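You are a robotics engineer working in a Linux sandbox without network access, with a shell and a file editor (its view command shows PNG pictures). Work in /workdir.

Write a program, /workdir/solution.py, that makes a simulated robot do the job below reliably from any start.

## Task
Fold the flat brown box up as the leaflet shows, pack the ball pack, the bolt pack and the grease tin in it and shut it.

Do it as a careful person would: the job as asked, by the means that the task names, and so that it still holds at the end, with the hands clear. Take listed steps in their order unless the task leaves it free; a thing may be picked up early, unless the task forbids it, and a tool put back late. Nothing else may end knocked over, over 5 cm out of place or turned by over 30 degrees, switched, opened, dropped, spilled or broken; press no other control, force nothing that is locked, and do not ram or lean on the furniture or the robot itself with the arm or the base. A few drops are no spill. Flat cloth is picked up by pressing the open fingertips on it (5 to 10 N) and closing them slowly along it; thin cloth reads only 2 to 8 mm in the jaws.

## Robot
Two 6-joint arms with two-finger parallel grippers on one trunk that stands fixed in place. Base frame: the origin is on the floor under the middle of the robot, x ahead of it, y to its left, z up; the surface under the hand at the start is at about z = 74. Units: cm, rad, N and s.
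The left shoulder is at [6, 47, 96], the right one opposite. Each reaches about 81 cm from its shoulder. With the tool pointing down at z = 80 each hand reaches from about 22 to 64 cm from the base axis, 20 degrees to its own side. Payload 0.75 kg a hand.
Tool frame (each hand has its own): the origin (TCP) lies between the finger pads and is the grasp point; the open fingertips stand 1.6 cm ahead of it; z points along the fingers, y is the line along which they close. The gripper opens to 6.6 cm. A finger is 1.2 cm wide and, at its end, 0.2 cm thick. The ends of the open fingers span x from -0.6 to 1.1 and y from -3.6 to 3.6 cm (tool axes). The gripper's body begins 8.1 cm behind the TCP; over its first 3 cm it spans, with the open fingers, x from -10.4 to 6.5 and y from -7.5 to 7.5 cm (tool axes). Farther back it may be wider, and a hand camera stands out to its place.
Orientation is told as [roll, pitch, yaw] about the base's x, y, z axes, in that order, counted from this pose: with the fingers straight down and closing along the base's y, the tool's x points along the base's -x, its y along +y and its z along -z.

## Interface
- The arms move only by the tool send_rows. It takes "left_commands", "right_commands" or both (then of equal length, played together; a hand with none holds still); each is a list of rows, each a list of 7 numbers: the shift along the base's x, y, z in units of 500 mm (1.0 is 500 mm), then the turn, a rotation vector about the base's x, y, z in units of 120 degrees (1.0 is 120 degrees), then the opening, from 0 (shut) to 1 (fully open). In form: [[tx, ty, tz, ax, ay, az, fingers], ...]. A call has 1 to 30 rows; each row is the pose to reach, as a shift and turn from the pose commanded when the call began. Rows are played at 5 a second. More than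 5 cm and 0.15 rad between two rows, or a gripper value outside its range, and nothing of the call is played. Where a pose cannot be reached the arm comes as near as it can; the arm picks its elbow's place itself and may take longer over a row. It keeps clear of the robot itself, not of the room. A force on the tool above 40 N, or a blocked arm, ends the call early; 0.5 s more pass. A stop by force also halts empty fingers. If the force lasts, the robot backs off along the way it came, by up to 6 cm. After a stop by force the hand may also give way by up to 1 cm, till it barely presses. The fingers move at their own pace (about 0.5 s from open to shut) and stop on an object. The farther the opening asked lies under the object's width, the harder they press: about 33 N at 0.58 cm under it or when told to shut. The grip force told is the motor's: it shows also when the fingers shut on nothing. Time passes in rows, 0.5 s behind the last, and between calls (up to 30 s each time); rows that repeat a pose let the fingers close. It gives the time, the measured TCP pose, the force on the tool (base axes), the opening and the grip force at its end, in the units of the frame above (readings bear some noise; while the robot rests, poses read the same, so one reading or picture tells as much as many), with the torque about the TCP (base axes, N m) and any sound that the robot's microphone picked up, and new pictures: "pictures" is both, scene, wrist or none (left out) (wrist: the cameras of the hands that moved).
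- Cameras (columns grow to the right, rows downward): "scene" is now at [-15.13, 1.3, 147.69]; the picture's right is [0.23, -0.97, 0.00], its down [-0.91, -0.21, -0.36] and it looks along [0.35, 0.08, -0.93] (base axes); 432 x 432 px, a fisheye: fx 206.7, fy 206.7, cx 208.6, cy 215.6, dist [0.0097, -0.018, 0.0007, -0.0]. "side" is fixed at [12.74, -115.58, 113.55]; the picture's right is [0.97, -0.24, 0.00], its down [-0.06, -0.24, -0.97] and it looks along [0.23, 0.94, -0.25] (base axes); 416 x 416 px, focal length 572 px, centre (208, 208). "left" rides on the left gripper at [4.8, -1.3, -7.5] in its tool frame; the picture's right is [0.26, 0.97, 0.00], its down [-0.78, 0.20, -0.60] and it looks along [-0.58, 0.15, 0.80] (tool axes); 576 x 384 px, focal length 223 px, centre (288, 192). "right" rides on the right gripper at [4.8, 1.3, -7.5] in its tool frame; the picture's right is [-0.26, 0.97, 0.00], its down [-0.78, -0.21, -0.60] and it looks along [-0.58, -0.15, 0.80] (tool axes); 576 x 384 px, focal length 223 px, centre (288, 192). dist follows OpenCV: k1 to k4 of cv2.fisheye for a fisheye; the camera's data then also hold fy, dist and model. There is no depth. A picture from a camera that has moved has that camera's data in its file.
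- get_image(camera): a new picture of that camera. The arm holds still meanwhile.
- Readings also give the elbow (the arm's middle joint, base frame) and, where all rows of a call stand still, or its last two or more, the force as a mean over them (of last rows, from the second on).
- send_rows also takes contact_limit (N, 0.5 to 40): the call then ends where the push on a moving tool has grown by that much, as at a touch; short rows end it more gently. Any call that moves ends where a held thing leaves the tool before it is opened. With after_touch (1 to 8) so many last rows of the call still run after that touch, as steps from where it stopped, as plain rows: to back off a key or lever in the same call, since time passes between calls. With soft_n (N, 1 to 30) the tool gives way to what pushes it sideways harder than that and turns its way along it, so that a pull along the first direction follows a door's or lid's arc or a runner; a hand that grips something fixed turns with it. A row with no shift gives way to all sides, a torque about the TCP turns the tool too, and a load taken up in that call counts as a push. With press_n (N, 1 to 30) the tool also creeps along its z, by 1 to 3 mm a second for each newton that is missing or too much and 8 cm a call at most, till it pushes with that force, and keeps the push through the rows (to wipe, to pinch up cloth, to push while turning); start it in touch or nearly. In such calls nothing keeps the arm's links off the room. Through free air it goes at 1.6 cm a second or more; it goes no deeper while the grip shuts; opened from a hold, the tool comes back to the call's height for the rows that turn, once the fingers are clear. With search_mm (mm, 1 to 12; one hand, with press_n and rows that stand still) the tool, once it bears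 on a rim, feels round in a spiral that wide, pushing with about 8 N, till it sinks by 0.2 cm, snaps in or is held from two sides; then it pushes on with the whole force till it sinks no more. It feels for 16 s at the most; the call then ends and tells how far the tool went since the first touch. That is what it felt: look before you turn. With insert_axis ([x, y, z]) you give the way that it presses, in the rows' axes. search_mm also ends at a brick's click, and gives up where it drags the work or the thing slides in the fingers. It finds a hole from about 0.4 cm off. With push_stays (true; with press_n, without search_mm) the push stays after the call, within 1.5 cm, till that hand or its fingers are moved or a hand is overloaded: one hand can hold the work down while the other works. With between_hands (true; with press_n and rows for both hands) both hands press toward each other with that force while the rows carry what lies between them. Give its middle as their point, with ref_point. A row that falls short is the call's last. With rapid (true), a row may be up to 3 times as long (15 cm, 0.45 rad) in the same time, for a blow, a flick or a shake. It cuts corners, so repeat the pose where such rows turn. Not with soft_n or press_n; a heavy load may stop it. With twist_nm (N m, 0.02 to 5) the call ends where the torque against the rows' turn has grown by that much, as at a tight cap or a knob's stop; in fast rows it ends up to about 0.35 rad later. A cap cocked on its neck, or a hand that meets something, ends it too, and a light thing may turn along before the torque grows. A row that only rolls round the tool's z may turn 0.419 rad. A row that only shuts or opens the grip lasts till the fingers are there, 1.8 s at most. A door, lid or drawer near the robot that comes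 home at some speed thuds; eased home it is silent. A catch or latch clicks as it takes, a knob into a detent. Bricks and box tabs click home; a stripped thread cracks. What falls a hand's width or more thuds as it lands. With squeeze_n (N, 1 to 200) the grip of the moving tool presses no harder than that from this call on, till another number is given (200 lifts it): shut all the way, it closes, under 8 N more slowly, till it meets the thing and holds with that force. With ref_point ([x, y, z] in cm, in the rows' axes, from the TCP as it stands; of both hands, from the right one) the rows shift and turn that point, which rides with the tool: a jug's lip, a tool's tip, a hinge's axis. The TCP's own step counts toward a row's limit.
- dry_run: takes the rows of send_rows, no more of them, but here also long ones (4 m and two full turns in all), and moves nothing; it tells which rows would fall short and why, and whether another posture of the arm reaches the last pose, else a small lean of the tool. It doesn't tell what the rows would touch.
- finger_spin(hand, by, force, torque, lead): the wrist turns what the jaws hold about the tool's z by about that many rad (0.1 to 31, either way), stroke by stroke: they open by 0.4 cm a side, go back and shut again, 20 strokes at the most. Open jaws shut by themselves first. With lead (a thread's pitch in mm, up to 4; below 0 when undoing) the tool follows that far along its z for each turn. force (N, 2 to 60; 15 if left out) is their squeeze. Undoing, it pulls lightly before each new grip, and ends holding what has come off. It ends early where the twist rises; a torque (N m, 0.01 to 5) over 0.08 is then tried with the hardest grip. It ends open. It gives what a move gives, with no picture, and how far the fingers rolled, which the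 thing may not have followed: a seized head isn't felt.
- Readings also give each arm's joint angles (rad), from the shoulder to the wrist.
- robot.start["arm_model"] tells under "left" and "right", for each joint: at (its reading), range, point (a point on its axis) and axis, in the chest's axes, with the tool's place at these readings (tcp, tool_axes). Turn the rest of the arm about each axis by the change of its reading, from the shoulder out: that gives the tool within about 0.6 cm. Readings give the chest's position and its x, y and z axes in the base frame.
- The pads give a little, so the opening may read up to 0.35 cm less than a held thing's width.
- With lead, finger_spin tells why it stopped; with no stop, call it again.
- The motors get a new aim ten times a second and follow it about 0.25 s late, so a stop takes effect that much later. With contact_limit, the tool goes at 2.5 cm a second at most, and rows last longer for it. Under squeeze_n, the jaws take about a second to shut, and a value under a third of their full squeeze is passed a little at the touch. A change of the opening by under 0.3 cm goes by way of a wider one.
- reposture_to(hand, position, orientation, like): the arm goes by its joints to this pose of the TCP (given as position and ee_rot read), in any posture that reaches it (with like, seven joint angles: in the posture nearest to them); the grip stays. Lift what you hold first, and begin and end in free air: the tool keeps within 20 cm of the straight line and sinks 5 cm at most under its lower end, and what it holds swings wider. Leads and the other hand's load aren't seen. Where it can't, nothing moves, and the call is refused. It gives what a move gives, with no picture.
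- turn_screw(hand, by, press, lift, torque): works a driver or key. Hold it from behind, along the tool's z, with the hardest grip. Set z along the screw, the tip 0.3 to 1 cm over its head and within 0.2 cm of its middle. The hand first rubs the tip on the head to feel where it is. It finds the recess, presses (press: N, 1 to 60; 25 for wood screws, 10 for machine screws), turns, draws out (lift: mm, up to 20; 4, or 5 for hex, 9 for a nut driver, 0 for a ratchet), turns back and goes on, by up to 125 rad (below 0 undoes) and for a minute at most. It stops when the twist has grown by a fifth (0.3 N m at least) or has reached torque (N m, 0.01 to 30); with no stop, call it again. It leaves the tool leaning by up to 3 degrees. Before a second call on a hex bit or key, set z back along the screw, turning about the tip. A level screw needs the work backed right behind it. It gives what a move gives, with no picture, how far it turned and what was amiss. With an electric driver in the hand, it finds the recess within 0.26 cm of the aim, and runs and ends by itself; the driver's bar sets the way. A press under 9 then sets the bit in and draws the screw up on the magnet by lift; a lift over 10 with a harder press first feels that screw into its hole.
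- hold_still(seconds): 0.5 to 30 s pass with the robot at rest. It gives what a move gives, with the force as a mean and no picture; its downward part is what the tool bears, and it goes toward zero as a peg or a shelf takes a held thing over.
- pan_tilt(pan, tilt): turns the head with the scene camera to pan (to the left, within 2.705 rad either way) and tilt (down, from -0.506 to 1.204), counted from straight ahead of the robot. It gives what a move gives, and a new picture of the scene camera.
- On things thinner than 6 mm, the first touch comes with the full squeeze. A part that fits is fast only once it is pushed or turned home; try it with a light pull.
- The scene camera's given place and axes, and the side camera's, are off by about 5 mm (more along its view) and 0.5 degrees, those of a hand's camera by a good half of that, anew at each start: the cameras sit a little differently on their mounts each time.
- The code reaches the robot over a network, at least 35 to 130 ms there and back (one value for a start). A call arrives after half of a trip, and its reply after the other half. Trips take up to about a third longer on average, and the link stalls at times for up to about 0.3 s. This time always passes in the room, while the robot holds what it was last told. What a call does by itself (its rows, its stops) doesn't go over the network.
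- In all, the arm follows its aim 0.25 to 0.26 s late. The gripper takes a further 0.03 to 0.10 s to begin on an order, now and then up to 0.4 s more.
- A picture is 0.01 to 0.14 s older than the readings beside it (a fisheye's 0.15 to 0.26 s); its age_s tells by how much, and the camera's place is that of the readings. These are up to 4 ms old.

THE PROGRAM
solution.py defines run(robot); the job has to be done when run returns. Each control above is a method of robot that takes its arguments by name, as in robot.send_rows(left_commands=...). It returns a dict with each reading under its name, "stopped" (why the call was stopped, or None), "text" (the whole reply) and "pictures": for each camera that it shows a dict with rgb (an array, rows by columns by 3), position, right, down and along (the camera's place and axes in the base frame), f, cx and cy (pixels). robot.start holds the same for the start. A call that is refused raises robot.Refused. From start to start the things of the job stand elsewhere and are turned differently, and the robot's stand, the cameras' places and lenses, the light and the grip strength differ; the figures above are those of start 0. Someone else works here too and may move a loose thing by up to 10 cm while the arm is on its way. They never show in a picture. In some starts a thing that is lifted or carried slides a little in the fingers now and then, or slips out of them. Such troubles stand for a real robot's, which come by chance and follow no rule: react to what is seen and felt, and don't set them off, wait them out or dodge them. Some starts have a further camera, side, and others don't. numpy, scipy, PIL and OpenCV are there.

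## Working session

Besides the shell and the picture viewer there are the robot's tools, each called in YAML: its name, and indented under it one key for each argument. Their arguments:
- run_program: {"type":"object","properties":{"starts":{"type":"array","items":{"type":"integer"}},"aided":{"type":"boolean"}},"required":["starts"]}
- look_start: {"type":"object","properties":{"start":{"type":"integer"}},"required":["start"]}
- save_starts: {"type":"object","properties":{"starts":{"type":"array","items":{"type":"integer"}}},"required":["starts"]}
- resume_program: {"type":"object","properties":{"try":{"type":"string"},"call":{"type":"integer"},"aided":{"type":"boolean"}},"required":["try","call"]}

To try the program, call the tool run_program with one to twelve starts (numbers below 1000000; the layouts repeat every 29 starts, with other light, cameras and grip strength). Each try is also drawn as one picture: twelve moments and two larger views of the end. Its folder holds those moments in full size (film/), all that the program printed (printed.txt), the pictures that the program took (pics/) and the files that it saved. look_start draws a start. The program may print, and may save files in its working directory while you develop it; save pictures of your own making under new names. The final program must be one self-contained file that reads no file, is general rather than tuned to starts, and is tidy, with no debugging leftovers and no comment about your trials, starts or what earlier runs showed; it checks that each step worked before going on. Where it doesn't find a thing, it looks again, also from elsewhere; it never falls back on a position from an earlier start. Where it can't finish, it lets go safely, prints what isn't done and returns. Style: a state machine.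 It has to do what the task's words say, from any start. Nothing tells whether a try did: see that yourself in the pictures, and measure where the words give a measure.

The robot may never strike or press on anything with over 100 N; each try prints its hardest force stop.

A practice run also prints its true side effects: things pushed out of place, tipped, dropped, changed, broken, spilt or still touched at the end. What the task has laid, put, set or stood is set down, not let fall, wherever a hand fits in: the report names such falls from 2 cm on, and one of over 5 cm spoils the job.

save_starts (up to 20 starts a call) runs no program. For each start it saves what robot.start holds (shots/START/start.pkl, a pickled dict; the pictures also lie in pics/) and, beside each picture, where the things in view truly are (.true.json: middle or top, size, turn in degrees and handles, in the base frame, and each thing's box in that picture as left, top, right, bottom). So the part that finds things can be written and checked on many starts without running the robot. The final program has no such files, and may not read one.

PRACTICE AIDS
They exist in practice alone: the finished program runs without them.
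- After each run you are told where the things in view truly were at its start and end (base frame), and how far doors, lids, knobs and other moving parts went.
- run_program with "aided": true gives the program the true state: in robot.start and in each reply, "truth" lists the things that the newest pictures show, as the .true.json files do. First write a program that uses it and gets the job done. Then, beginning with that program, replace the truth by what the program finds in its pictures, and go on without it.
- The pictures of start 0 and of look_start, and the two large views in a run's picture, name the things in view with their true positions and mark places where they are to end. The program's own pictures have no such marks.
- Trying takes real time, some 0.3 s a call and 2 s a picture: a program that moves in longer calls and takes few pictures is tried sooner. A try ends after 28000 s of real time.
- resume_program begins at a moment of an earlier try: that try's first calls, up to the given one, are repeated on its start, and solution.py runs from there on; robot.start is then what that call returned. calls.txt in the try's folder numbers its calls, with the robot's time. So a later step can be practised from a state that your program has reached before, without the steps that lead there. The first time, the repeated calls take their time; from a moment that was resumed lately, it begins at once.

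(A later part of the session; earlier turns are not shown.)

```bash
cd /workdir; cat src/a_geom* src/b_arm*
```

```text
import re
from collections import Counter
from contextlib import suppress
from functools import partial
from itertools import product

import cv2
import numpy as np
from scipy.linalg import block_diag
from scipy.ndimage import map_coordinates
from scipy.spatial.transform import Rotation

TABLE = 74.0
HANDS = ("left", "right")
X, Y, Z = np.eye(3)


# ---------------------------------------------------------------- geometry (cm)

def vec(*values):
    return np.array(values, float)


def unit(v):
    return v / np.maximum(np.linalg.norm(v, axis=-1, keepdims=True), 1e-9)


def spin(axis, angle):
    """Rotation matrix about a unit axis, in radians."""
    x, y, z = axis
    k = np.array([[0, -z, y], [z, 0, -x], [-y, x, 0]], float)
    return np.eye(3) + np.sin(angle) * k + (1 - np.cos(angle)) * k @ k


def turn(axis, degrees):
    return spin(axis, np.radians(degrees))


def rotvec(matrix):
    return Rotation.from_matrix(matrix).as_rotvec()


def matrix(vector):
    return Rotation.from_rotvec(vector).as_matrix()


def polar(radius, degrees):
    return radius * np.cos(np.radians(degrees)), radius * np.sin(np.radians(degrees))


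# ---------------------------------------------------------------- the blank
# Box frame: origin on the table under the middle of the box floor, y toward the
# front wall, x toward the far side wall. Outlines run anticlockwise on the flat blank.

CARD = 0.28
SIDE_X, SIDE_Y, END_Y, WALL = 8.65, 7.8, 8.15, 5.3
LID_X, LID_Y, FLAP_Y, INNER_Y, INNER_END = 8.17, -13.45, -28.75, 14.15, 19.2


def mirror_x(outline):
    return [(-x, y) for x, y in reversed(outline)]


def mirror_y(outline):
    return [(x, -y) for x, y in reversed(outline)]


def symmetric(half):
    return half + mirror_x(half)


SIDE = [(SIDE_X, -SIDE_Y), (13.95, -SIDE_Y), (13.95, SIDE_Y), (SIDE_X, SIDE_Y)]
EAR = [(8.95, SIDE_Y), (13.75, SIDE_Y), (13.75, 11.9), (12.75, 13.75), (8.95, 13.75)]
WING = [(LID_X, -27.8), (12.45, -26.3), (12.45, -19.2), (11.6, -16.9), (10.35, -15.2), (9.2, -14.25), (LID_X, -14.0)]
PANELS = {  # name: parent, a point on the crease, the crease's axis, outline
    "floor": (None, (0, 0), X, symmetric([(SIDE_X, -END_Y), (SIDE_X, END_Y)])),
    "far side": ("floor", (SIDE_X, 0), -Y, SIDE),
    "near side": ("floor", (-SIDE_X, 0), Y, mirror_x(SIDE)),
    "far front ear": ("far side", (0, SIDE_Y), X, EAR),
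    "near front ear": ("near side", (0, SIDE_Y), X, mirror_x(EAR)),
    "far back ear": ("far side", (0, -SIDE_Y), -X, mirror_y(EAR)),
    "near back ear": ("near side", (0, -SIDE_Y), -X, mirror_x(mirror_y(EAR))),
    "front wall": ("floor", (0, END_Y), X, symmetric([(SIDE_X, END_Y), (SIDE_X, 13.45)])),
    "wall top": ("front wall", (0, 13.45), X, symmetric([(8.3, 13.45), (8.3, INNER_Y)])),
    "inner wall": ("wall top", (0, INNER_Y), X, symmetric([(8.22, INNER_Y), (8.22, INNER_END)])),
    "back wall": ("floor", (0, -END_Y), -X, symmetric([(SIDE_X, LID_Y), (SIDE_X, -END_Y)])),
    "lid": ("back wall", (0, LID_Y), -X, symmetric([(LID_X, FLAP_Y), (LID_X, LID_Y)])),
    "far wing": ("lid", (LID_X, 0), -Y, WING),
    "near wing": ("lid", (-LID_X, 0), Y, mirror_x(WING)),
    "flap": ("lid", (0, FLAP_Y), -X, symmetric([(6.5, -33.05), (7.6, FLAP_Y)])),
}
NAMES = list(PANELS)
CREASES = NAMES[1:]
END_NAMES = {1: "far", -1: "near"}
OUTLINES = [np.array([(x, y, 0) for x, y in PANELS[name][3]], float) for name in NAMES]


def carries(crease, panel):
    """Whether the panel moves when that crease is folded."""
    return panel is not None and (panel == crease or carries(crease, PANELS[panel][0]))


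def edge_samples(spacing=0.5):
    """Points along all panel edges: the point, its outward normal and its panel's number."""
    found = []
    for number, outline in enumerate(OUTLINES):
        for a, b in zip(outline, np.roll(outline, -1, 0)):
            count = int(np.linalg.norm(b - a) / spacing)
            found += [(a + (b - a) * (k + 0.5) / count, np.cross(unit(b - a), Z), number) for k in range(count)]
    return [np.array(column) for column in zip(*found)]


def face_samples(spacing=0.6):
    """Points spread over all panels: the point and its panel's number."""
    found = [(vec(x, y, 0), number) for number, outline in enumerate(OUTLINES)
             for x in np.arange(*np.sort(outline[:, 0])[[0, -1]], spacing) for y in np.arange(*np.sort(outline[:, 1])[[0, -1]], spacing)
             if cv2.pointPolygonTest(outline[:, :2].astype(np.float32), (float(x), float(y)), True) > 0.4]
    return [np.array(column) for column in zip(*found)]


EDGE_POINTS, EDGE_NORMALS, EDGE_PANELS = edge_samples()
FACE_POINTS, FACE_PANELS = face_samples()
CARRIES = np.array([[carries(crease, panel) for crease in CREASES] for panel in NAMES])


def panel_poses(place, angles):
    """Rotations and shifts that take the flat panels to the base frame."""
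    rotations, shifts = [spin(Z, place[2])], [vec(place[0], place[1], TABLE + CARD / 2)]
    for name, angle in zip(CREASES, angles):
        parent, point, axis, _ = PANELS[name]
        k, fold, point = NAMES.index(parent), spin(axis, angle), vec(*point, 0)
        rotations.append(rotations[k] @ fold)
        shifts.append(shifts[k] + rotations[k] @ (point - fold @ point))
    return np.array(rotations), np.array(shifts)


def first_card(poses, eye, targets):
    """How far each ray from the eye goes till it meets card; 1 is the way to its target."""
    nearest = np.full(len(targets), np.inf)
    for rotation, shift, outline in zip(*poses, OUTLINES):
        start, rays = (eye - shift) @ rotation, (targets - eye) @ rotation
        way = -start[2] / np.where(np.abs(rays[:, 2]) < 1e-9, 1e-9, rays[:, 2])
        offset = (start + way[:, None] * rays)[:, None] - outline
        sides = np.roll(outline, -1, 0) - outline
        inside = (sides[:, 0] * offset[..., 1] >= sides[:, 1] * offset[..., 0]).all(1)
        nearest = np.where(inside & (way > 0), np.minimum(nearest, way), nearest)
    return nearest


# ---------------------------------------------------------------- the arms

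UPPER_ARM, FOREARM, HAND = vec(6, 0, 30), vec(0, 0, 30), vec(0, 0, 20)
TOOL_DOWN = np.diag([-1.0, 1.0, -1.0])
TIP = vec(0.38, 0, 1.55)  # between the fingertips, tool frame
OPEN = 6.6
FRICTION_LAG = vec(0.0053, 0.0115, 0.007, 0.002, 0.0013, 0.004)  # rad; the shoulder's goes with its load
SAG = vec(0, 0.0054, 0.001, 0, 0.004, 0)  # rad per N m of the hand's weight
STIFFNESS = vec(80, 250, 200, 25, 120, 25)  # N m per rad


class Goal:
    """Where a hand's fingertips are to be, how wide, and the force they are to exert."""

    def __init__(self, tip, rotation, width, push=(0, 0, 0)):
        self.tip, self.rotation, self.width, self.push = vec(*tip), rotation, width, vec(*push)

    def toward(self, other, part):
        rotation = matrix(part * rotvec(other.rotation @ self.rotation.T)) @ self.rotation
        return Goal(self.tip + part * (other.tip - self.tip), rotation,
                    self.width + part * (other.width - self.width), self.push + part * (other.push - self.push))


class Arm:
    """Turns goals into rows, making up for the joints' offsets, friction, sag and softness."""

    def __init__(self, name, reading):
        self.name = name
        self.side = 1 if name == "left" else -1
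        self.offsets, self.stretch = np.zeros(6), np.zeros(3)
        self.lag, self.load = FRICTION_LAG, np.ones(6)
        self.doubt = np.diag(np.square(np.r_[np.zeros(6), 0.2 * FRICTION_LAG]))
        self.read(reading)
        self.goal = Goal(*self.true_tip(), min(self.width, OPEN))
        self.restart()

    def forward(self, q):
        """TCP, tool axes, Jacobian and joint places."""
        roll = -self.side * Z
        point, rotation, axes, points = vec(6, 47 * self.side, 96), np.eye(3), [], []
        for axis, angle, link in zip((roll, Y, Y, roll, Y, roll), q, (0 * Z, UPPER_ARM, FOREARM, 0 * Z, 0 * Z, HAND)):
            axes.append(rotation @ axis)
            points.append(point)
            rotation = rotation @ spin(axis, angle)
            point = point + rotation @ link
        axes, points = np.array(axes), np.array(points)
        return point, rotation, np.vstack([np.cross(axes, point - points).T, axes.T]), points

    def inverse(self, point, rotation, q):
        scale = vec(1, 1, 1, 20, 20, 20)
        for _ in range(25):
            at, axes, jacobian, _ = self.forward(q)
            error = scale * np.r_[point - at, rotvec(rotation @ axes.T)]
            if np.linalg.norm(error) < 0.003:
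                break
            jacobian = scale[:, None] * jacobian
            step = np.linalg.solve(jacobian.T @ jacobian + 0.5 * np.eye(6), jacobian.T @ error)
            q = q + step * min(1, 0.3 / max(np.abs(step).max(), 1e-9))
            q[2] = max(q[2], 0.3)
        return q

    def read(self, reading):
        self.position = vec(*reading[self.name + "_position"])
        self.axes = Rotation.from_euler("xyz", reading[self.name + "_ee_rot"]).as_matrix() @ TOOL_DOWN
        self.width = reading[self.name + "_grip_width"]
        self.force = vec(*reading[self.name + "_ft_force"])
        self.q = self.inverse(self.position, self.axes, np.delete(reading[self.name + "_joint angles"], 2))

    def restart(self):
        """Takes the command to be what holds the arm where it stands."""
        self.command = Goal(*self.forward(self.q - self.give(self.q, 0 * Z)[0])[:2], self.goal.width)
        self.goal = Goal(*self.true_tip(), self.goal.width)
        self.wanted = self.learnt_at = self.q
        self.lead, self.bias = np.zeros(6), np.zeros(6)
        self.doubt[:6, :6] += np.diag(np.square([0.6] * 3 + [0.02] * 3))

    def true_tip(self, q=None):
        point, rotation = self.forward((self.q if q is None else q) + self.offsets)[:2]
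        return point + rotation @ (self.stretch + TIP), rotation

    def reach(self, tip, rotation):
        """How far the wrist would be from the shoulder."""
        return np.linalg.norm(tip - rotation @ (TIP + HAND) - vec(6, 47 * self.side, 96))

    def present(self):
        """The last goal, as it stands with what is now known of the arm."""
        return Goal(*self.true_tip(self.wanted), self.goal.width, self.goal.push)

    def give(self, q, push):
        """How far the joints sink under the hand's weight, and yield to a push of the fingertips."""
        _, rotation, jacobian, _ = self.forward(q)

        def torque(lever, force):
            return jacobian.T @ np.r_[force, np.cross(rotation @ lever, force)] / 100

        return SAG * torque(-12 * Z, -9 * Z), -torque(TIP, push) / STIFFNESS

    def aim(self, goal):
        """The command that takes the arm on to this goal."""
        true = self.inverse(goal.tip - goal.rotation @ (self.stretch + TIP), goal.rotation, self.wanted + self.offsets)
        q = true - self.offsets
        self.lead = np.clip(self.lead + 6 * (q - self.wanted) / FRICTION_LAG, -1, 1)
        self.wanted, self.goal = q, goal
        point, rotation, jacobian, _ = self.forward(q)
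        sag, strain = self.give(q, goal.push)
        self.load[1] = max(abs(sag[1] + 0.6 * strain[1]) / 0.022, 0.25)
        twist = jacobian @ (self.lead * self.load * self.lag - sag - strain) - np.r_[self.bias[:3], rotation @ self.bias[3:]]
        return Goal(point + twist[:3], matrix(twist[3:]) @ rotation, goal.width)

    def rows(self, commands):
        origin, self.command = self.command, commands[-1]
        return [[float(v) for v in (*(c.tip - origin.tip) / 50, *rotvec(c.rotation @ origin.rotation.T) / np.radians(120),
                                    np.clip(c.width / OPEN, 0, 1))] for c in commands]

    def learn(self):
        """After a move through free air: learns the command's bias and the joints' lag from where the arm came to rest."""
        point, rotation, jacobian, _ = self.forward(self.wanted)
        error = np.r_[self.position - point, rotvec(self.axes @ rotation.T)]
        drift = 0.6 + 2 * np.linalg.norm(self.q - self.learnt_at)
        self.doubt[:6, :6] += np.diag(np.square(drift * vec(0.08, 0.08, 0.08, 0.003, 0.003, 0.003)))
        stuck = jacobian * self.lag * np.where(np.abs(self.lead) < 1, 0.7, 0.15)
        effect = np.c_[block_diag(np.eye(3), rotation), -jacobian * self.lead * self.load]
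        noise = stuck @ stuck.T + np.diag(np.square([0.03] * 3 + [0.002] * 3))
        spread = effect @ self.doubt @ effect.T + noise
        gain = self.doubt @ effect.T @ np.linalg.inv(spread) / max(error @ np.linalg.solve(spread, error) / 12, 1)
        self.bias, self.lag = self.bias + gain[:6] @ error, np.clip(self.lag + gain[6:] @ error, 0, 2 * FRICTION_LAG)
        self.doubt = self.doubt - gain @ effect @ self.doubt
        self.wanted = self.learnt_at = self.q

    def spheres(self):
        """Balls that cover the arm, as rows of x, y, z and radius."""
        point, rotation, _, joints = self.forward(self.q + self.offsets)
        chain = [(joints[1], joints[2], 5.0), (joints[2], joints[4], 4.5), (joints[4], point - 10 * rotation[:, 2], 4.5)]
        balls = [(*(a + (b - a) * t), radius) for a, b, radius in chain for t in np.linspace(0, 1, 8)]
        half = self.width / 2
        parts = [(0, y, -8.5, 3.2) for y in (-6, -3, 0, 3, 6)] + [(-8.5, 0, -12, 3.8), (-5, 0, -13, 2.5), (5, 0, -8, 2.5)]
        parts += [(0.2, s * (half + out), z, radius) for s in (-1, 1)
                  for out, z, radius in ((0.2, 0.8, 1.1), (0.6, -0.8, 1.7), (1.1, -2.6, 2.4), (1.5, -4.8, 3.2))]
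        return np.array(balls + [(*(point + rotation @ (self.stretch + part[:3])), part[3]) for part in np.array(parts)])
```

```bash
cd /workdir; sed -n 1,420p src/f_job*
```

```text
# ---------------------------------------------------------------- the job

TUCK = 4.28  # depth of the wings and the flap
WINGS, ROLLED = ("far wing", "near wing"), ("front wall", "wall top", "inner wall")
ON_FRONT_WALL, ON_FLOOR = (0, 10.5, 25), (0, 2, 15)  # where the left hand presses to slide the card, and its lean
OVER_THINGS, OVER_WALL = 2.8, 7.3  # how high things are carried
SHUT_PLACE = (37.5, -4, 0)  # where both hands reach round the box to shut it
LID_STANDS = [{"back wall": back, "lid": lid, **dict.fromkeys(WINGS, 88 if lid > 40 else 60)}
              for back, lid in ((40, 3), (45, 17), (60, 22), (85, 25), (90, 50), (90, 62), (90, 75), (90, 90))]
HOLD = 22  # N with which one hand pins the card while the other folds it


def finger(point, rotation, outward, width=OPEN):
    """Where the middle of the tips has to be so that the finger on the outward side has its lowest corner at this point."""
    across = rotation[:, 1] * np.sign(rotation[:, 1] @ outward)
    return point - across * width / 2 + Z * 0.52 * abs(rotation[2, 0])


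def other(hand):
    return HANDS[hand == "left"]


class Hinge:
    """A panel, the place on its crease where a hand works, and how that hand is held."""

    def __init__(self, rig, hand, point, out, width, rotation, jaws=OPEN):
        self.rig, self.hand, self.point, self.out, self.width = rig, hand, vec(*point, 0), out, width
        self.rotation, self.jaws = rotation, jaws

    def with_hand(self, rotation, jaws=OPEN):
        return Hinge(self.rig, self.hand, self.point[:2], self.out, self.width, rotation, jaws)

    def at(self, reach, height, inward=0, down=0):
        """The outer finger, so far out from the crease and so high, pushing inward and down."""
        tip = finger(self.point + reach * self.out + height * Z, self.rotation, self.out, self.jaws)
        return self.rig.at(tip, self.rotation, self.jaws, -inward * self.out - down * Z)

    def arc(self, degrees, radius, squeeze=0, lift=0, drop=0):
        """The outer finger on the panel at that angle, pushing toward the crease and round it."""
        (reach, height), (cos, sin) = polar(radius, degrees), polar(1, degrees)
        return self.at(reach, height - drop, squeeze * cos + lift * sin, squeeze * sin - lift * cos)

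    def angle(self):
        """How far round the crease the outer finger has come."""
        offset = self.rig.tip(self.hand) - finger(self.point + CARD / 2 * Z, self.rotation, self.out, self.jaws)
        return np.degrees(np.arctan2(offset[2], offset @ self.out))


class Job:
    def __init__(self, robot):
        self.robot, self.rig = robot, Rig(robot)
        self.box, self.arms = self.rig.box, self.rig.arms
        self.items, self.table, self.carried = things_to_pack(), None, None

    # -------------------------------------------------------- finding things

    def park(self, *hands):
        self.rig.move({hand: [Goal(vec(36, 34 * self.arms[hand].side - 4, 96), hand_axes(-45 * self.arms[hand].side), OPEN)]
                       for hand in hands}, rest=1, free=True)

    def search(self, turns, stands=({},)):
        """Searches for the box with the head's camera, from one direction after another."""
        self.park(*HANDS)
        for pan, tilt in ((-0.1, 1.0), (-0.4, 0.8), (0.2, 1.2)):
            scene = View("scene", self.robot.pan_tilt(pan=pan, tilt=tilt)["pictures"]["scene"], self.arms)
            if self.box.search(scene, turns, stands):
                return scene
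        raise Trouble("the box doesn't show")

    def survey(self):
        """Finds the flat box and the table's edges, and learns how the hands' cameras sit."""
        rig, scene, unknown = self.rig, self.search(np.arange(-180, 180, 4)), set(HANDS)
        for n, (left, right) in enumerate((((-2, 17, 16), (0, -16, 16)), ((-3, 11, 8), (5, -12, 8)))):
            rig.move({"left": [rig.at(left, hand_axes(-90 * n, 10 + 15 * n))], "right": [rig.at(right, hand_axes(-90 * n, -15 * n))]},
                     rest=1, free=True)
            for hand in HANDS:
                view = rig.view(hand)
                if hand in unknown and self.box.find_mount(view):
                    unknown.remove(hand)
                require(self.box.update(view) >= 0, "the box isn't where it was")
        self.table = Table(self.box.camera(scene)[0])

    def find_again(self):
        raised = self.box.angle("back wall") > 20
        self.search(np.arange(-60, 61, 4), LID_STANDS if raised else [{}])
        offsets = {"left": (-2, 17, 20 if raised else 15), "right": (0, -18, 24 if raised else 15)}
        self.rig.move({hand: [Goal(self.box.origin + offsets[hand], hand_axes(0, 20 * arm.side), OPEN)] for hand, arm in self.arms.items()},
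                      rest=1, free=True)
        self.rig.look(*HANDS)

    def let_go(self):
        """Puts back what is being carried, and draws both hands out and up."""
        if self.carried and self.arms["left"].width > 2.5:
            with suppress(Trouble):
                self.carry(self.carried, self.carried.centre, self.arms["left"].present().rotation)
        self.carried = None
        for hand, arm in self.arms.items():
            start, width = arm.present(), min(arm.width + 2, OPEN)
            drawn = start.tip - 3 * start.rotation[:, 2] + Z
            raised = vec(*drawn[:2], max(drawn[2], TABLE + 9))
            clear = vec(drawn[0] - 2, drawn[1] + 4 * arm.side, max(drawn[2], TABLE + 16))
            for path in ([(start.tip, start.width)] * 2 + [(start.tip, width)] * 3, [(drawn, width), (raised, width)], [(clear, width)]):
                with suppress(Trouble):
                    self.rig.move({hand: [Goal(tip, start.rotation, jaws) for tip, jaws in path]}, rest=1, free=len(path) == 1, squeeze_n=200)

    def find_items(self, items):
        """Looks over the table from one place after another till all of them have shown."""
        missing = list(items)
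        for x, y, yaw in ((42, 28, -90), (42, 15, -90), (30, 22, 0), (44, 22, 0), (36, 36, -90), (50, 30, -45), (36, 5, -45)):
            self.rig.move({"left": [Goal(vec(x, y, TABLE + 21), hand_axes(yaw, 15 * (y < 10)), 0)]}, rest=1, free=True)
            camera = self.box.camera(self.rig.view("left"))[0]
            missing = [item for item in missing if not item.find(camera)]
            if not missing:
                return
        raise Trouble(f"the {missing[0].name} doesn't show")

    # -------------------------------------------------------- moving the things to pack

    def grip_for(self, item):
        """The left hand's yaw and lean for a thing, and whether it then grips the long way."""
        options = []
        for yaw in np.arange(-90, 1, 15) if item.round else (item.yaw + 125 + vec(0, 90)) % 180 - 125:
            lengthwise = not item.round and abs((yaw - item.yaw + 45) % 180 - 45) > 45
            for lean in range(0, 40, 5):
                reach = self.arms["left"].reach(item.centre, item_axes(yaw, lean))
                options.append((20 * max(reach - 57.5, 0) + lean + 30 * lengthwise + abs(yaw + 90) / 50, yaw, lean, lengthwise))
        return min(options)[1:]

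    def pick(self, item):
        """Grips a thing where it is seen from close above. Returns the hand's lean, and whether it grips the long way."""
        rig, arm = self.rig, self.arms["left"]
        for _ in range(5):
            aimed, (yaw, lean, lengthwise) = item.centre, self.grip_for(item)
            rotation = item_axes(yaw, lean)
            rig.move({"left": [Goal(aimed + height * Z, rotation, OPEN) for height in (9, 4.5)]}, rest=1, free=True)
            if not item.find(self.box.camera(rig.view("left"))[0], aimed):
                self.find_items([item])
                continue
            twist = 0 if item.round else (item.yaw - yaw + 90 * lengthwise + 90) % 180 - 90
            if np.linalg.norm(item.centre - aimed) > 1 or abs(twist) > 12:
                continue
            rotation = item_axes(yaw + twist, lean)
            rig.move({"left": [Goal(item.centre + height * Z, rotation, OPEN) for height in (2.8, GRIP_HEIGHT)]}, step=0.6, rest=1)
            if arm.true_tip()[0][2] < TABLE + 1.4:
                rig.grip("left", 0)
                if abs(arm.width - item.size[int(not lengthwise)] + 0.15) < 0.5:
                    self.carried = item
                    return lean, lengthwise
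                rig.grip("left", OPEN)
            rig.rise("left", 5)
        raise Trouble(f"the {item.name} couldn't be gripped")

    def carry(self, item, place, rotation):
        """Takes what the left hand grips to that place, no higher than need be, and sets it down."""
        rig, arm = self.rig, self.arms["left"]
        start, end, held = arm.present(), Goal(place + GRIP_HEIGHT * Z, rotation, 0), arm.width
        count = int(np.linalg.norm(end.tip - start.tip) / 1.8)
        path = [start.toward(end, part) for part in np.linspace(0, 1, count + 2)]
        for goal in path:
            beside_box = (np.abs((goal.tip - self.box.origin) @ self.box.axes)[:2] - (SIDE_X, END_Y)).max()
            goal.tip[2] = TABLE + GRIP_HEIGHT + np.clip(OVER_WALL + 5 - beside_box, OVER_THINGS, OVER_WALL)
        item.fell = True
        rig.move({"left": path + [path[-1], Goal(end.tip + OVER_THINGS * Z, rotation, 0)]}, step=2.6, rest=1, free=True, laden=True)
        rig.grip("left", 0)
        require(abs(arm.width - held) < 1, f"the {item.name} slipped")
        rig.move({"left": [Goal(end.tip + above * Z, rotation, 0, -down * Z) for above, down in ((1, 0), (0, 0), (0, 3))]}, step=0.5, rest=1)
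        rig.grip("left", min(held + 1.4, OPEN))
        rig.rise("left", path[-1].tip[2] - end.tip[2] + 2.5)
        item.centre, item.fell, self.carried = place, False, None

    def set_aside(self, item):
        """Moves a thing to the nearest bare spot that is clear of the card and easy to reach."""
        spots = self.table.bare_spots(4.2)
        require(len(spots), "the table has no bare spot")
        lean, lengthwise = self.pick(item)
        gaps = np.min([np.linalg.norm(spots - near.centre, axis=1) for near in self.items if near is not item], 0)
        faults = np.maximum([INNER_END + 8 - spots[:, 1], 8.5 - gaps, spots[:, 0] - 54], 0).sum(0)
        best = (np.linalg.norm(spots - item.centre, axis=1) + 20 * faults).argmin()
        self.carry(item, spots[best], item_axes(0 if lengthwise else -90, lean))
        item.yaw = 90.0

    def make_room(self):
        for _ in range(4):
            self.find_items(self.items)
            in_way = [item for item in self.items if item.centre[1] < INNER_END + 6.5 and item.centre[0] < self.work_place()[0] + 19]
            if not in_way:
                return
            for item in sorted(in_way, key=lambda item: -item.centre[1]):
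                self.set_aside(item)
        raise Trouble("the things to pack are still in the way")

    def lies_within(self, item, x=SIDE_X - 1, y=END_Y - 1):
        return (np.abs((item.centre - self.box.origin) @ self.box.axes) < (x, y, 1)).all()

    def pack(self, item):
        """Puts a thing in its berth. One that fell into the box is taken up and set down anew if the hand fits round it."""
        for _ in range(4):
            self.find_items([item])
            yaw, lean, lengthwise = self.grip_for(item)
            if self.lies_within(item):
                if not (item.fell and self.lies_within(item, 3.7, 4.5) and abs(yaw + 90) < 25):
                    return
                item.fell = False
            elif lengthwise or lean > 15:
                self.set_aside(item)
                continue
            self.rig.look("left", "scene")
            lean, lengthwise = self.pick(item)
            place = item.centre if lengthwise or lean > 20 else self.box.origin + self.box.axes @ item.berth
            self.carry(item, place, self.box.axes @ item_axes(-90 * (not lengthwise), lean))
            if item.find(self.box.camera(self.rig.view("left"))[0], place, CARD) and self.lies_within(item):
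                return
        raise Trouble(f"the {item.name} isn't in the box")

    # -------------------------------------------------------- holding and sliding the card

    def work_place(self, reach=SIDE_X + WALL, y=-5.5):
        """Where the card's near edge, so far from the box's middle, lies either well on the table or well over its edge."""
        return vec(reach + (25.75 if self.table.near > 27.2 else max(25.75, self.table.near + 2.1)), y, TABLE)

    def bearing(self, hand, down, sideways=(0, 0, 0)):
        """The hand stays where it is and pushes so."""
        goal = self.arms[hand].present()
        return Goal(goal.tip, goal.rotation, goal.width, self.box.axes @ sideways - down * Z)

    def pin(self, spots, force):
        """Pins the card to the table with both open fingertips of each hand; a spot is x, y and the hand's lean."""
        def over(heights, parts):
            return {hand: [self.rig.at((x, y, CARD + 0.52 * abs(np.sin(np.radians(lean))) + height), hand_axes(-90, lean), OPEN, -part * force * Z)
                           for height, part in zip(heights, parts)] for hand, (x, y, lean) in spots.items()}

        self.rig.move(over((8.5, 1.5), (0, 0)), rest=1, free=True)
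        self.rig.look(*spots)
        self.rig.move(over((0.7, 0, 0, 0), (0, 0, 0.4, 1)), step=0.8)

    def slide(self, left, place):
        """Slides the card under both hands' fingertips till it lies square at that place; the left hand presses at that spot."""
        rig = self.rig
        for slack in (1.4, 1, 1, 1.4, 2):
            offset, yaw = place - self.box.origin, np.degrees(self.box.x[2])
            if (np.abs([*offset[:2], yaw]) < slack * vec(0.7, 1.3, 3)).all():
                return
            self.pin({"left": left, "right": (0, -20, -10)}, 8)
            origin, paths = self.box.origin, {}
            for hand, arm in self.arms.items():
                start, turns = arm.present(), [turn(Z, -k / 4 * yaw) for k in range(5)]
                tips = [origin + k / 4 * offset + rotation @ (start.tip - origin) for k, rotation in enumerate(turns)]
                drag = start.push + 2.5 * unit(tips[-1] - tips[0])
                paths[hand] = [Goal(tip, rotation @ start.rotation, OPEN, drag) for tip, rotation in zip(tips, turns)]
            rig.move(paths, step=1.2, rest=1)
            self.box.x[Tracker.PLACE] = *place[:2], 0
            rig.rise(*HANDS, 8)
            rig.look(*HANDS, "scene", moved=True)
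        raise Trouble("the box doesn't slide into place")

    # -------------------------------------------------------- folding

    def pry(self, hinge, squeeze, drop):
        """Sets a fingertip on the table beside a panel, presses it against the edge and lifts. Returns how far the tip ends off its arc."""
        rig, hand, holder, edge = self.rig, hinge.hand, other(hinge.hand), hinge.width
        rig.move({hand: [hinge.at(edge + 0.8, 3), hinge.at(edge + 0.6, 1.2)]}, step=1.5, rest=1, free=True)
        rig.look(hand)
        path = [hinge.at(edge + 0.55, 0.3), hinge.at(edge + 0.55, 0, 0, 2), hinge.at(edge + 0.55, 0, 0, 5), hinge.at(edge + 0.5, 0, 4, 4),
                hinge.at(edge, 0, 5, 4), hinge.at(edge, 0, squeeze, 5), hinge.at(edge, 0, squeeze + 1, 3)]
        plain, braced = self.bearing(holder, HOLD), self.bearing(holder, HOLD, 0.5 * squeeze * hinge.out)
        rig.move({hand: path, holder: [plain] * 5 + [braced]}, step=0.6)
        lifts = [hinge.arc(degrees, edge, squeeze, min(degrees / 2, 2 + degrees / 8), drop * min(degrees / 14, 1)) for degrees in range(0, 35, 2)]
        rig.move({hand: lifts})
        arm = self.arms[hand]
        return np.linalg.norm(arm.true_tip()[0] - arm.goal.tip)

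    def lift_edge(self, crease, hinge):
        """Pries a flat panel up a little, lets it settle, then gets the fingertip under it and lifts it halfway."""
        rig, hand, edge, holder, ajar = self.rig, hinge.hand, hinge.width, other(hinge.hand), False
        for _ in range(7):
            standing = self.box.angle(crease) > 24
            miss = self.pry(hinge, *((8, 0.6) if ajar or standing else (13, 0)))
            held = standing or miss < 1.15 or miss < 2.7 and self.box.favours({crease: 42}, {crease: 2}, rig.view(hand)) > 0.45
            if standing or held and ajar:
                onward = [hinge.arc(degrees, edge, squeeze, 4, 0.7) for degrees, squeeze in ((43, 5), (58, 2))]
                rig.move({hand: onward, holder: [self.bearing(holder, HOLD)]}, step=0.6)
                return
            rig.move({hand: [hinge.arc(33, edge, 4, 2), hinge.at(edge + 0.8, 3.5)], holder: [self.bearing(holder, HOLD)]}, step=0.8)
            if ajar := held:
                self.box.expect(crease, 9, 4)
            else:
                rig.move({hand: [hinge.at(edge + 1.5, 9)]}, rest=1, free=True)
                self.gauge(hand, {crease: 48})
        raise Trouble(f"the {crease} can't be pried up")

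    def press_over(self, hinge, peak, leave):
        """Pushes a lifted panel on to the peak angle, holds it there to take its set, and eases it back."""
        rig, hand, holder, radius = self.rig, hinge.hand, other(hinge.hand), hinge.width - 1.2
        angles, force, short = np.linspace(75, peak, 6), peak / 22, []
        rig.move({hand: [hinge.arc(degrees, radius, 0, degrees / 22, -CARD) for degrees in angles], holder: [self.bearing(holder, HOLD)]},
                 step=1.2, rest=1)
        while sum(degrees < 2.5 for degrees in short) < 7 and len(short) < 16:
            short.append(peak - hinge.angle())
            force = np.clip(force + np.clip(0.45 * short[-1], -3, 4), 0, 22)
            rig.move({hand: [hinge.arc(peak, radius, 0, force, -CARD)]}, rest=4)
        rig.move({hand: [hinge.arc(degrees, radius, drop=-CARD) for degrees in angles[-2::-1]] + leave}, step=1.5, rest=1, free=True)

    def gauge(self, hand, folded):
        """Measures in a hand's picture how far some creases have come on their way to these angles."""
        view = self.rig.view(hand)
        best, *others = [{crease: part * degrees for crease, degrees in folded.items()} for part in (0.1, 0.4, 0.7, 1)]
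        for stand in others:
            if self.box.favours(stand, best, view) > 0.5:
                best = stand
        for crease, degrees in best.items():
            self.box.expect(crease, degrees, 7)
        self.box.loosen(0.3, 1)
        self.box.update(view)

    def confirm(self, hand, crease, degrees, others=()):
        self.gauge(hand, {crease: degrees, **dict(others)})
        require(self.box.angle(crease) > degrees - 10, f"the {crease} isn't up")

    def raise_side(self, s):
        side = END_NAMES[s] + " side"
        self.slide(ON_FRONT_WALL, self.work_place())
        hinge = Hinge(self.rig, "right", (s * SIDE_X, -5.5), s * X, WALL, hand_axes(-90, -16 - 4 * s, 7 * s))
        self.rig.move({"right": [self.rig.at((4 * s, -14, 9), hinge.rotation), hinge.at(WALL + 0.8, 8)]})
        self.pin({"left": (-2.5 * s, 0.2, 33)}, HOLD)
        self.lift_edge(side, hinge)
        self.press_over(hinge, 152, [hinge.at(2, 4), hinge.at(4, 9)])
        self.confirm("right", side, 89, {f"{END_NAMES[s]} {end} ear": -20 for end in ("front", "back")})
        self.rig.rise("left", 8)

    def fold_ear(self, hand, s):
        """Pinches an ear from above and turns it well past square about its crease."""
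        rig, end = self.rig, self.arms[hand].side
        side, ear = END_NAMES[s] + " side", END_NAMES[s] + (" front ear" if end > 0 else " back ear")

        def on_ear(wall, fold, width, height=3.4):
            tilt, swing = turn(Y, s * (90 - wall)), turn(Z, s * end * fold)
            return rig.at(vec(s * SIDE_X, end * SIDE_Y, CARD / 2) + tilt @ swing @ vec(0, end * 3.6, height),
                          tilt @ swing @ hand_axes(-90 * s * end), width)

        if self.box.angle(ear) > 75:
            return
        rig.move({hand: [on_ear(self.box.angle(side), -8, 5.5, height) for height in (9, 6.5)]}, rest=1, free=True)
        rig.look(hand)
        wall, fold = self.box.angle(side), max(self.box.angle(ear), -8)
        rig.move({hand: [on_ear(wall, fold, 5.5)]}, step=1.2, rest=1, free=True)
        rig.grip(hand, 0)
        require(self.arms[hand].width > 0.1, f"the {ear} wasn't caught")
        rig.move({hand: [on_ear(wall + part * (87 - wall), fold + part * (145 - fold), 0) for part in np.linspace(0.1, 1, 10)]}, rest=1)
        self.box.expect(ear, 40, 20)
        rig.wait(7)
        require(self.arms[hand].width > 0.1, f"the {ear} slipped")
        rig.move({hand: [on_ear(87 + part * (wall - 87), 145 - 60 * part, 0) for part in np.linspace(0.2, 1, 5)]})
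        rig.grip(hand, 2.5)
        rig.move({hand: [on_ear(wall, 85, 2.5, 9)]}, rest=1, free=True)
        self.box.expect(ear, 84, 5)

    def fold_back_ears(self):
        self.pin({"left": (0, 16, 25)}, 12)
        for s in (-1, 1):
            self.fold_ear("right", s)
        self.rig.rise("left", 8)
        self.rig.move({"right": [self.rig.at((0, -20, 10), hand_axes(-90, -10))]})

    def fold_front_ears(self):
        self.slide(ON_FRONT_WALL, vec(37.5, 1, TABLE))
        self.pin({"right": (0, -16, -10)}, 12)
        for s in (1, -1):
            self.fold_ear("left", s)
        self.rig.look("left")
        self.rig.rise("right", 9)

    def raise_front(self):
        """Pries up the inner wall, which opens a way under the front wall, and stands that against the ears."""
        rig = self.rig
        inner = Hinge(rig, "left", (0, 13.8), Y, INNER_END - 13.8, hand_axes(0, 10))
        front = Hinge(rig, "left", (0, END_Y), Y, WALL, hand_axes(0, 25))
        rig.move({"left": [rig.at((0, 14, 10), inner.rotation), inner.at(inner.width + 0.8, 8)]})
        self.pin({"right": (0, -3.3, -15)}, HOLD)
        self.lift_edge("wall top", inner)
        path = [front.at(7, 2), front.at(5.3, 0.6, 2), front.arc(14, 4.5, 1, 3, 0.3)] + [front.arc(degrees, 4.3, 0, 4) for degrees in (30, 45, 60, 75, 86)]
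        rig.move({"left": path}, step=1, rest=1)
        rig.wait(8)
        rig.move({"left": [front.arc(65, 4.3), front.at(5.5, 3.5), front.at(5.5, 11)]}, step=1.5, rest=1, free=True)
        self.confirm("left", "front wall", 50, {"wall top": 6, "inner wall": 15})

    def roll_over(self):
        """One finger turns the inner wall over the ears while the other backs the front wall.

        It presses close to the creases at first, or the inner one would take the bend that the outer one needs.
        """
        rig, box = self.rig, self.box

        def upper(front, over, along=1.25):
            inner = min(over / 2, 42)
            folds = {"front wall": front, "wall top": over - inner, "inner wall": inner}
            return box.point("inner wall", vec(0, INNER_Y + along, -CARD / 2), folds)

        def lower(front, height):
            return box.point("front wall", vec(0, END_Y + height, -CARD / 2), {"front wall": front})

        def leaning(tip):
            rotation = hand_axes(0, 52)
            return rig.at(tip + 1.5 * rotation[:, 1], rotation, 3)

        def backing(front, gap=0):
            rotation = hand_axes(0, 55)
            return rig.at(lower(front, 3.4) + gap * Y - OPEN / 2 * rotation[:, 1], rotation)

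        def spanning(over, height, force, along=1.25):
            high, low, (cos, sin) = upper(89, over, along), lower(89, height), polar(1, over)
            lean = np.degrees(np.arctan2(high[2] - low[2], low[1] - high[1]))
            return rig.at((high + low) / 2, hand_axes(0, lean), np.linalg.norm(high - low), -force * vec(0, max(cos, 0) + 0.1, sin))

        if not self.arms["right"].goal.push.any():
            self.pin({"right": (0, -3.3, -15)}, HOLD)
        if box.angle("wall top") + box.angle("inner wall") < 60:
            path = [leaning(upper(51, 24) + 2 * Y), leaning(upper(62, 26)), leaning(upper(76, 30)), leaning(upper(88, 36)),
                    spanning(60, 4.3, 9), spanning(85, 4.2, 11)]
        else:
            path = [backing(45, 2.5), backing(50), backing(65), backing(80), spanning(85, 4.2, 3)]
```

```bash
cd /workdir; sed -n 420,650p src/f_job*; cat src/g_run*
```

```text
            path = [backing(45, 2.5), backing(50), backing(65), backing(80), spanning(85, 4.2, 3)]
        rig.move({"left": [Goal(path[0].tip + 2 * Y + 5 * Z, path[0].rotation, path[0].width), path[0]]}, step=2, rest=1, free=True)
        rig.move({"left": path[1:]}, step=0.8, rest=1)
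        for crease in ROLLED:
            box.expect(crease, 58, 10)
        rig.move({"left": [spanning(110, 3.9, 12), spanning(130, 3.6, 13)]}, step=0.3, rest=8)
        away = [rig.at(tip, hand_axes(-90, -15)) for tip in ((0, -3.3, 7.5), (0, -14, 10))]
        rig.move({"right": [self.bearing("right", 0), *away]}, free=True)
        rig.move({"left": [spanning(130, 3.3, 6, 1.8), spanning(135, 2.5, 3, 3.15)]}, step=0.6, rest=1)

    def lock_tabs(self):
        """Pinches the inner wall upright, wipes it down so that its tabs enter their slots, and presses them home from above."""
        rig, arm = self.rig, self.arms["left"]

        def astride(inner, outer, height, width=None, down=0):
            return rig.at((0, (inner + outer) / 2, height), hand_axes(0), outer - inner if width is None else width, -down * Z)

        def on_top(height, down=0):
            return rig.at((0, 7.75, height), hand_axes(-90), 0, -down * Z)

        rig.move({"left": [astride(5.0, 8.45, height) for height in (2.3, 1.6, 1.0)]}, step=0.8, rest=1)
        for _ in range(4):
            rig.move({"left": [astride(8.35 - part * arm.width, 8.35, 1.0) for part in (0.75, 0.55)] + [astride(7.3, 8.3, 1.0, 0)]}, rest=3)
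            if arm.width < 1.1:
                wipe = [astride(7.3, 8.3, 1.1 - down / 30, 0, down) for down in (0, 0, 0, 4, 8, 12, 16, 16, 16, 16, 8, 0)]
                rig.move({"left": wipe}, squeeze_n=7)
                break
            rig.move({"left": [astride(7.6 - arm.width, 8.45, height) for height in (1.0, 1.0, 0.7)]}, rest=2)
        for crease in ROLLED:
            self.box.expect(crease, 89.5, 5)
        self.pin({"right": (0, -16, -10)}, 12)
        rig.move({"left": [astride(7.0, 8.6, 1.0), astride(5.7, 12.3, 1.0)]}, rest=2, squeeze_n=200)
        rig.move({"left": [astride(5.7, 12.3, 10)]}, rest=1, free=True)
        if not rig.clicks:
            self.confirm("left", "front wall", 89.5, dict.fromkeys(ROLLED, 89.5))
        rig.move({"left": [on_top(8.5), on_top(6.5)]}, rest=1, free=True)
        rig.move({"left": [on_top(5.6, down) for down in (0, 5, 10, 15, 20, 20, 20, 10, 0)]}, step=0.5)
        rig.rise(*HANDS, 7)
        require(rig.clicks, "the tabs didn't click home")
        for crease in (*ROLLED, "far side", "near side", "far front ear", "near front ear"):
            self.box.expect(crease, 89.5, 1)
        rig.look("left", "scene", moved=True)

    def fold_wing(self, s):
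        wing = END_NAMES[s] + " wing"
        self.slide(ON_FLOOR, self.work_place(LID_X + TUCK, 11))
        hinge = Hinge(self.rig, "right", (s * LID_X, -25), s * X, TUCK, hand_axes(-90, -16 - 4 * s, 7 * s))
        pressing = hinge.with_hand(hand_axes(-90, -36, 7 * s))
        self.rig.move({"right": [self.rig.at((4 * s, -33, 9), hinge.rotation), hinge.at(TUCK + 0.8, 8)]})
        self.pin({"left": (-1.3 * s, -18.6, 28)}, HOLD)
        self.lift_edge(wing, hinge)
        self.press_over(pressing, 115, [pressing.at(4, 3), hinge.at(6, 9)])
        self.confirm("right", wing, 68)
        self.rig.rise("left", 8)

    def fold_flap(self):
        hinge = Hinge(self.rig, "right", (3.5, FLAP_Y), -Y, TUCK, hand_axes(0, -17))
        pressing = hinge.with_hand(hand_axes(0, -35), 3)
        self.rig.move({"right": [hinge.at(TUCK + 5, 9)]})
        self.pin({"left": (-0.8, -20, 36)}, HOLD)
        self.lift_edge("flap", hinge)
        self.press_over(pressing, 142, [pressing.at(2, 3), hinge.at(8, 9)])
        self.confirm("right", "flap", 85)
        self.rig.rise("left", 10)

    def raise_lid(self):
        """Lifts the lid by its flap till a finger fits under it, then pushes it up till the back wall stands against its ears."""
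        rig, box = self.rig, self.box
        self.slide(ON_FLOOR, vec(37.5, 5, TABLE))
        hinge = Hinge(rig, "right", (0, -END_Y), -Y, -FLAP_Y - END_Y + CARD / 2, hand_axes(0, -35))

        def on_flap(back, width, above=0, pull=0):
            lid = box.angle("lid") * (1 - pull / 7)
            return rig.at(box.point("flap", vec(0, FLAP_Y - 2.2, 0), {"back wall": back, "lid": lid}) + above * Z,
                          hand_axes(0, box.angle("flap") - 90 + 0.8 * back + lid), width, vec(0, *polar(pull, 180 - back)))

        def under_lid(degrees):
            return hinge.at(*np.subtract(polar(hinge.width, degrees), polar(2, max(degrees, 55))), 1.5 * polar(1, degrees)[1])

        holding = [rig.at((0, 2, CARD + height), hand_axes(0, 12), 0, -down * Z) for height, down in ((9, 0), (1.5, 0), (0, 0), (0, 14))]
        rig.move({"left": holding[:2], "right": [on_flap(box.angle("back wall"), 4, above) for above in (9, 4)]}, rest=1, free=True)
        rig.look("right")
        start = box.angle("back wall")
        rig.move({"left": holding[2:], "right": [on_flap(start, 4)]}, step=1, rest=1)
        rig.grip("right", 0)
        require(self.arms["right"].width > 0.1, "the flap wasn't caught")
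        rig.move({"right": [on_flap(back, 0, 0, min(2 * k, 7)) for k, back in enumerate(np.linspace(start, 34, 10))]}, step=1, rest=15)
        box.expect("lid", box.angle("lid") / 2, 3)
        rig.move({"right": [on_flap(back, 0, 0, pull) for back, pull in ((29, 5), (24, 3), (20, 1), (16, 0), (12, 0))]}, step=1)
        rig.grip("right", 4)
        rig.move({"right": [on_flap(12, 4, 5), hinge.at(hinge.width + 3, 12), hinge.at(hinge.width + 1.5, 0.8)]}, rest=1, free=True)
        rig.move({"right": [under_lid(degrees) for degrees in range(7, 50, 6)]}, step=1.5, rest=1)
        rig.move({"right": [under_lid(degrees) for degrees in range(54, 97, 6)]}, step=1.5, rest=1)
        rig.wait(6)
        rig.move({"right": [under_lid(degrees) for degrees in range(90, 49, -10)] + [hinge.at(17, 15), hinge.at(22, 18)]}, step=2, rest=1, free=True)
        self.confirm("right", "back wall", 39, {"lid": 2})
        rig.rise("left", 10)

    # -------------------------------------------------------- shutting

    def on_lid(self, back, lid, along, lean, across=0, away=0, down=0):
        """The right hand's open fingertips on the outside of the lid, so far along it."""
        point = self.box.point("lid", vec(across, LID_Y - along, -CARD - away), {"back wall": back, "lid": lid})
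        return self.rig.at(point, hand_axes(-90, lean), OPEN, -down * Z)

    def bracing(self, gap=0.0, height=2.5):
        """The left hand's open fingertips before the front wall."""
        return self.rig.at((0, END_Y + 0.6 + gap, height), hand_axes(-90, 35))

    def see_lid(self, back, lid, **others):
        for crease, (degrees, spread) in {"back wall": back, "lid": lid, **others}.items():
            self.box.expect(crease, degrees, spread)
        self.rig.look(*HANDS, moved=True)
        return self.box.angle("back wall"), self.box.angle("lid")

    def place_box(self):
        """Takes the open box by its front wall to where it is shut."""
        rig = self.rig

        def astride(height, width):
            return rig.at((0, 7.8, height), hand_axes(0, 3, -lean), width)

        for lean in (0, 12, 24, 36):
            if self.arms["left"].reach(astride(3.3, 4).tip, astride(3.3, 4).rotation) < 58:
                break
        rig.move({"left": [astride(12, 4), astride(7.5, 4)]}, rest=1, free=True)
        rig.look("left")
        rig.move({"left": [astride(3.3, 4)]}, step=1.2, rest=1)
        rig.grip("left", 0)
        require(self.arms["left"].width > 0.5, "the front wall wasn't caught")
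        self.box.x[Tracker.PLACE] = SHUT_PLACE
        rig.move({"left": [astride(3.3, 0)]}, step=1.5, rest=1)
        rig.grip("left", 4)
        rig.move({"left": [astride(8.5, 4)]}, step=2)

    def tip_lid(self):
        """Pushes the lid forward till it leans over the box, while the left hand keeps the box from sliding."""
        rig, box = self.rig, self.box
        if box.angle("back wall") < 70:
            self.place_box()
        rig.move({"left": [self.bracing(3, 9), self.bracing(2)]}, rest=1, free=True)
        back, lid = self.see_lid((box.angle("back wall"), 4), (box.angle("lid"), 4))
        stages = [stage for stage in ((40, 2, 13.3), (55, 7, 13.3), (70, 11, 13), (80, 13, 12), (88, 16, 11), (90, 31, 10))
                  if stage[0] + stage[1] > back + lid] or [(back, lid, 10)]
        rig.move({"left": [self.bracing()],
                  "right": [self.on_lid(back, lid, stages[0][2] + beyond, lean, 7.5, away) for beyond, lean, away in ((9.5, -50, 1), (6, -58, 4), (0, -58, 3))]},
                 rest=1, free=True)
        rig.move({"right": [self.on_lid(*stage, -58, 7.5) for stage in stages]}, step=1.5, rest=10, free=True)
        box.expect("back wall", 90, 2)
        box.expect("lid", stages[-1][1] - 2, 3)

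    def wings_inside(self, *views):
        return all(self.box.favours({wing: 88}, {wing: 45}, *views) > 0.35 for wing in WINGS)

    def tuck_wings(self):
        """Both hands pinch the wings in and take the lid down by them till they are inside the side walls."""
        rig, box = self.rig, self.box

        def on_wing(s, lid, fold, depth):
            wing = END_NAMES[s] + " wing"
            return box.point(wing, vec(s * (LID_X + depth), LID_Y - 10, -CARD / 2), {"lid": lid, wing: fold})

        def spanning(lid, fold, push=0):
            drop = polar(3.1, fold)[1] + 0.35 + min(push, 4) / 7
            tilt = turn(vec(0, *polar(1, 90 - lid)), np.degrees(np.arcsin(drop / OPEN)))
            return rig.at(on_wing(1, lid, fold, 3.1) - OPEN / 2 * tilt @ X, tilt @ hand_axes(-90, -60), OPEN, -push * X)

        def poking(lid, fold, push=0, away=0):
            return rig.at(on_wing(-1, lid, fold, 3.4) + vec(-0.43 - 0.6 * away, 0, away), hand_axes(0, 10, -34), 0, push * X)

        def pinch(*stages):
            """Returns how much farther apart the hands end than they should."""
            rig.move({"right": [spanning(*stage) for stage in stages], "left": [poking(*stage) for stage in stages]}, step=0.5, rest=1)
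            return sum(-arm.side * (arm.true_tip()[0] - arm.goal.tip) @ box.axes[:, 0] for arm in self.arms.values())

        around = [self.bracing(3, 9), rig.at((-12, 14, 16), hand_axes(-45, 8, -3), 0)]
        rig.move({"left": around + [poking(box.angle("lid"), 40, 0, away) for away in (4, 1.5)]}, rest=1, free=True)
        start = self.see_lid((90, 2), (box.angle("lid"), 4))[1]
        lid = min(start, 30)
        require(pinch((start, 40), (start, 56), (start, 70, 2), (lid, 85, 3), (lid, 108, 4)) < 0.45, "the wings don't fold in")
        gap = pinch(*[(lid, 108, 4) for lid in (34, 40, 50, 60)])
        rig.move({"right": [spanning(59, 85), self.on_lid(90, 56, 9.5, -52, 7.5, 0.5)],
                  "left": [poking(59, 85), poking(56, 60, 0, 2)]}, step=1, rest=1, free=True)
        self.see_lid((89, 2), (54, 5), **dict.fromkeys(WINGS, (88, 2)))
        views = [rig.view("right")]
        rig.move({"left": [poking(56, 60, 0, 6)] + around[::-1] + [self.bracing(2), self.bracing()]}, rest=1, free=True)
        require(gap < 1.1 and self.wings_inside(*views, rig.view("left"), rig.view("scene")), "the wings aren't inside the side walls")

    def tuck_flap(self):
        """Takes the lid down to the front wall, and on while the left hand holds its flap in."""
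        rig, box = self.rig, self.box

        def on_flap(lid, fold, depth, push=0, away=0):
            point = box.point("flap", vec(0, FLAP_Y - depth, -CARD / 2), {"back wall": 90, "lid": lid, "flap": fold})
            return rig.at(point + vec(0, 0.35 + away, 0.3 * away), hand_axes(-90, 50), OPEN, -push * Y)

        start = box.angle("lid")
        require(start > 42, "the lid has sprung back", back_to="tip the lid over")
        rig.move({"right": [self.on_lid(90, start, 10, -45, 5, 1), self.on_lid(90, start, 11.5, -38, 0, 1)]}, step=2, rest=1, free=True)
        rig.move({"right": [self.on_lid(90, lid, 11.5, -35, down=down) for lid, down in ((start, 0), (max(start, 60), 2), (67, 3))]}, step=0.8, rest=1)
        rig.move({"left": [self.bracing(2.5, 4), on_flap(66, 80, 3, 0, 2.5), on_flap(66, 80, 3, 0, 1)]}, step=2.5, rest=1, free=True)
        lid = self.see_lid((90, 1), (66, 3))[1]
        rig.move({"left": [on_flap(lid, 85, 3), on_flap(lid, 106, 3, 2)]}, step=0.5, rest=1)
        stages = ((73, 2.8), (80, 1.9))
        rig.move({"left": [on_flap(lid, 106, depth, 2) for lid, depth in stages],
                  "right": [self.on_lid(90, lid, 11.5, -35, down=4) for lid, _ in stages]}, step=0.5, rest=2)
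        require(rig.tip("right")[2] < WALL + 3.2, "the flap doesn't go inside the front wall")
        box.expect("lid", 82, 3)
        rig.move({"left": [on_flap(80, 90, 1.5, 0, 3), self.bracing(2.5), self.bracing(0.1)]}, step=1.5, rest=1, free=True)

    def press_shut(self):
        rig = self.rig
        rig.move({"right": [self.on_lid(90, lid, 11.5, -30, down=down) for lid, down in ((85, 4), (90, 5), (91, 6))]}, step=0.6, rest=1)
        rig.wait(10)
        rig.move({"right": [self.on_lid(90, 90, 11.5, -30, away=away) for away in (0, 1.5, 9)],
                  "left": [self.bracing(0.1), self.bracing(2), self.bracing(4, 11)]}, rest=1, free=True)
        self.see_lid((89, 3), (89, 4), flap=(88, 2))

    def check_shut(self):
        self.park(*HANDS)
        self.rig.wait(5)
        scene = self.rig.view("scene")
        self.box.loosen(0.3, 1)
        self.box.update(scene)
        require(self.box.favours({"lid": 91}, {"lid": 74}, scene) > 0.55, "the lid doesn't stay shut")
# ---------------------------------------------------------------- the state machine

TRIES = 4


def states_of(job):
    """The states in their order, each with its action and the state to go back to when it fails."""
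    actions = {
        "find the box": job.survey,
        "clear the way": job.make_room,
        "fold up the far side": partial(job.raise_side, 1),
        "fold up the near side": partial(job.raise_side, -1),
        "fold in the back ears": job.fold_back_ears,
        "clear the way again": job.make_room,
        "fold in the front ears": job.fold_front_ears,
        "fold up the front wall": job.raise_front,
        "roll the front wall over the ears": job.roll_over,
        "lock its tabs": job.lock_tabs,
        "fold the far wing": partial(job.fold_wing, 1),
        "fold the near wing": partial(job.fold_wing, -1),
        "fold the flap": job.fold_flap,
        "raise the lid": job.raise_lid,
        **{f"pack the {item.name}": partial(job.pack, item) for item in job.items},
        "tip the lid over": job.tip_lid,
        "tuck in the wings": job.tuck_wings,
        "tuck in the flap": job.tuck_flap,
        "press the lid shut": job.press_shut,
        "take the hands away and see that it stays shut": job.check_shut,
    }
    back_to = {"lock its tabs": "roll the front wall over the ears", "tuck in the wings": "tip the lid over",
               **dict.fromkeys(list(actions)[-2:], "tuck in the flap")}
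    return {state: (action, back_to.get(state, state)) for state, action in actions.items()}


def run(robot):
    job = Job(robot)
    states, failures = states_of(job), Counter()
    order = [*states, "done"]
    state, lost = order[0], False
    while state != "done":
        action, fallback = states[state]
        try:
            if lost and state != order[0]:
                job.find_again()
            action()
            state, lost = order[order.index(state) + 1], False
        except (Trouble, robot.Refused) as trouble:
            print(f"Trouble in '{state}': {trouble}")
            failures[state] += 1
            with suppress(robot.Refused):
                job.let_go()
            if failures[state] == TRIES:
                print("Not done:", ", ".join(order[order.index(state):-1]))
                return
            state, lost = getattr(trouble, "back_to", None) or fallback, True
    print("The box is folded, packed and shut.")
```

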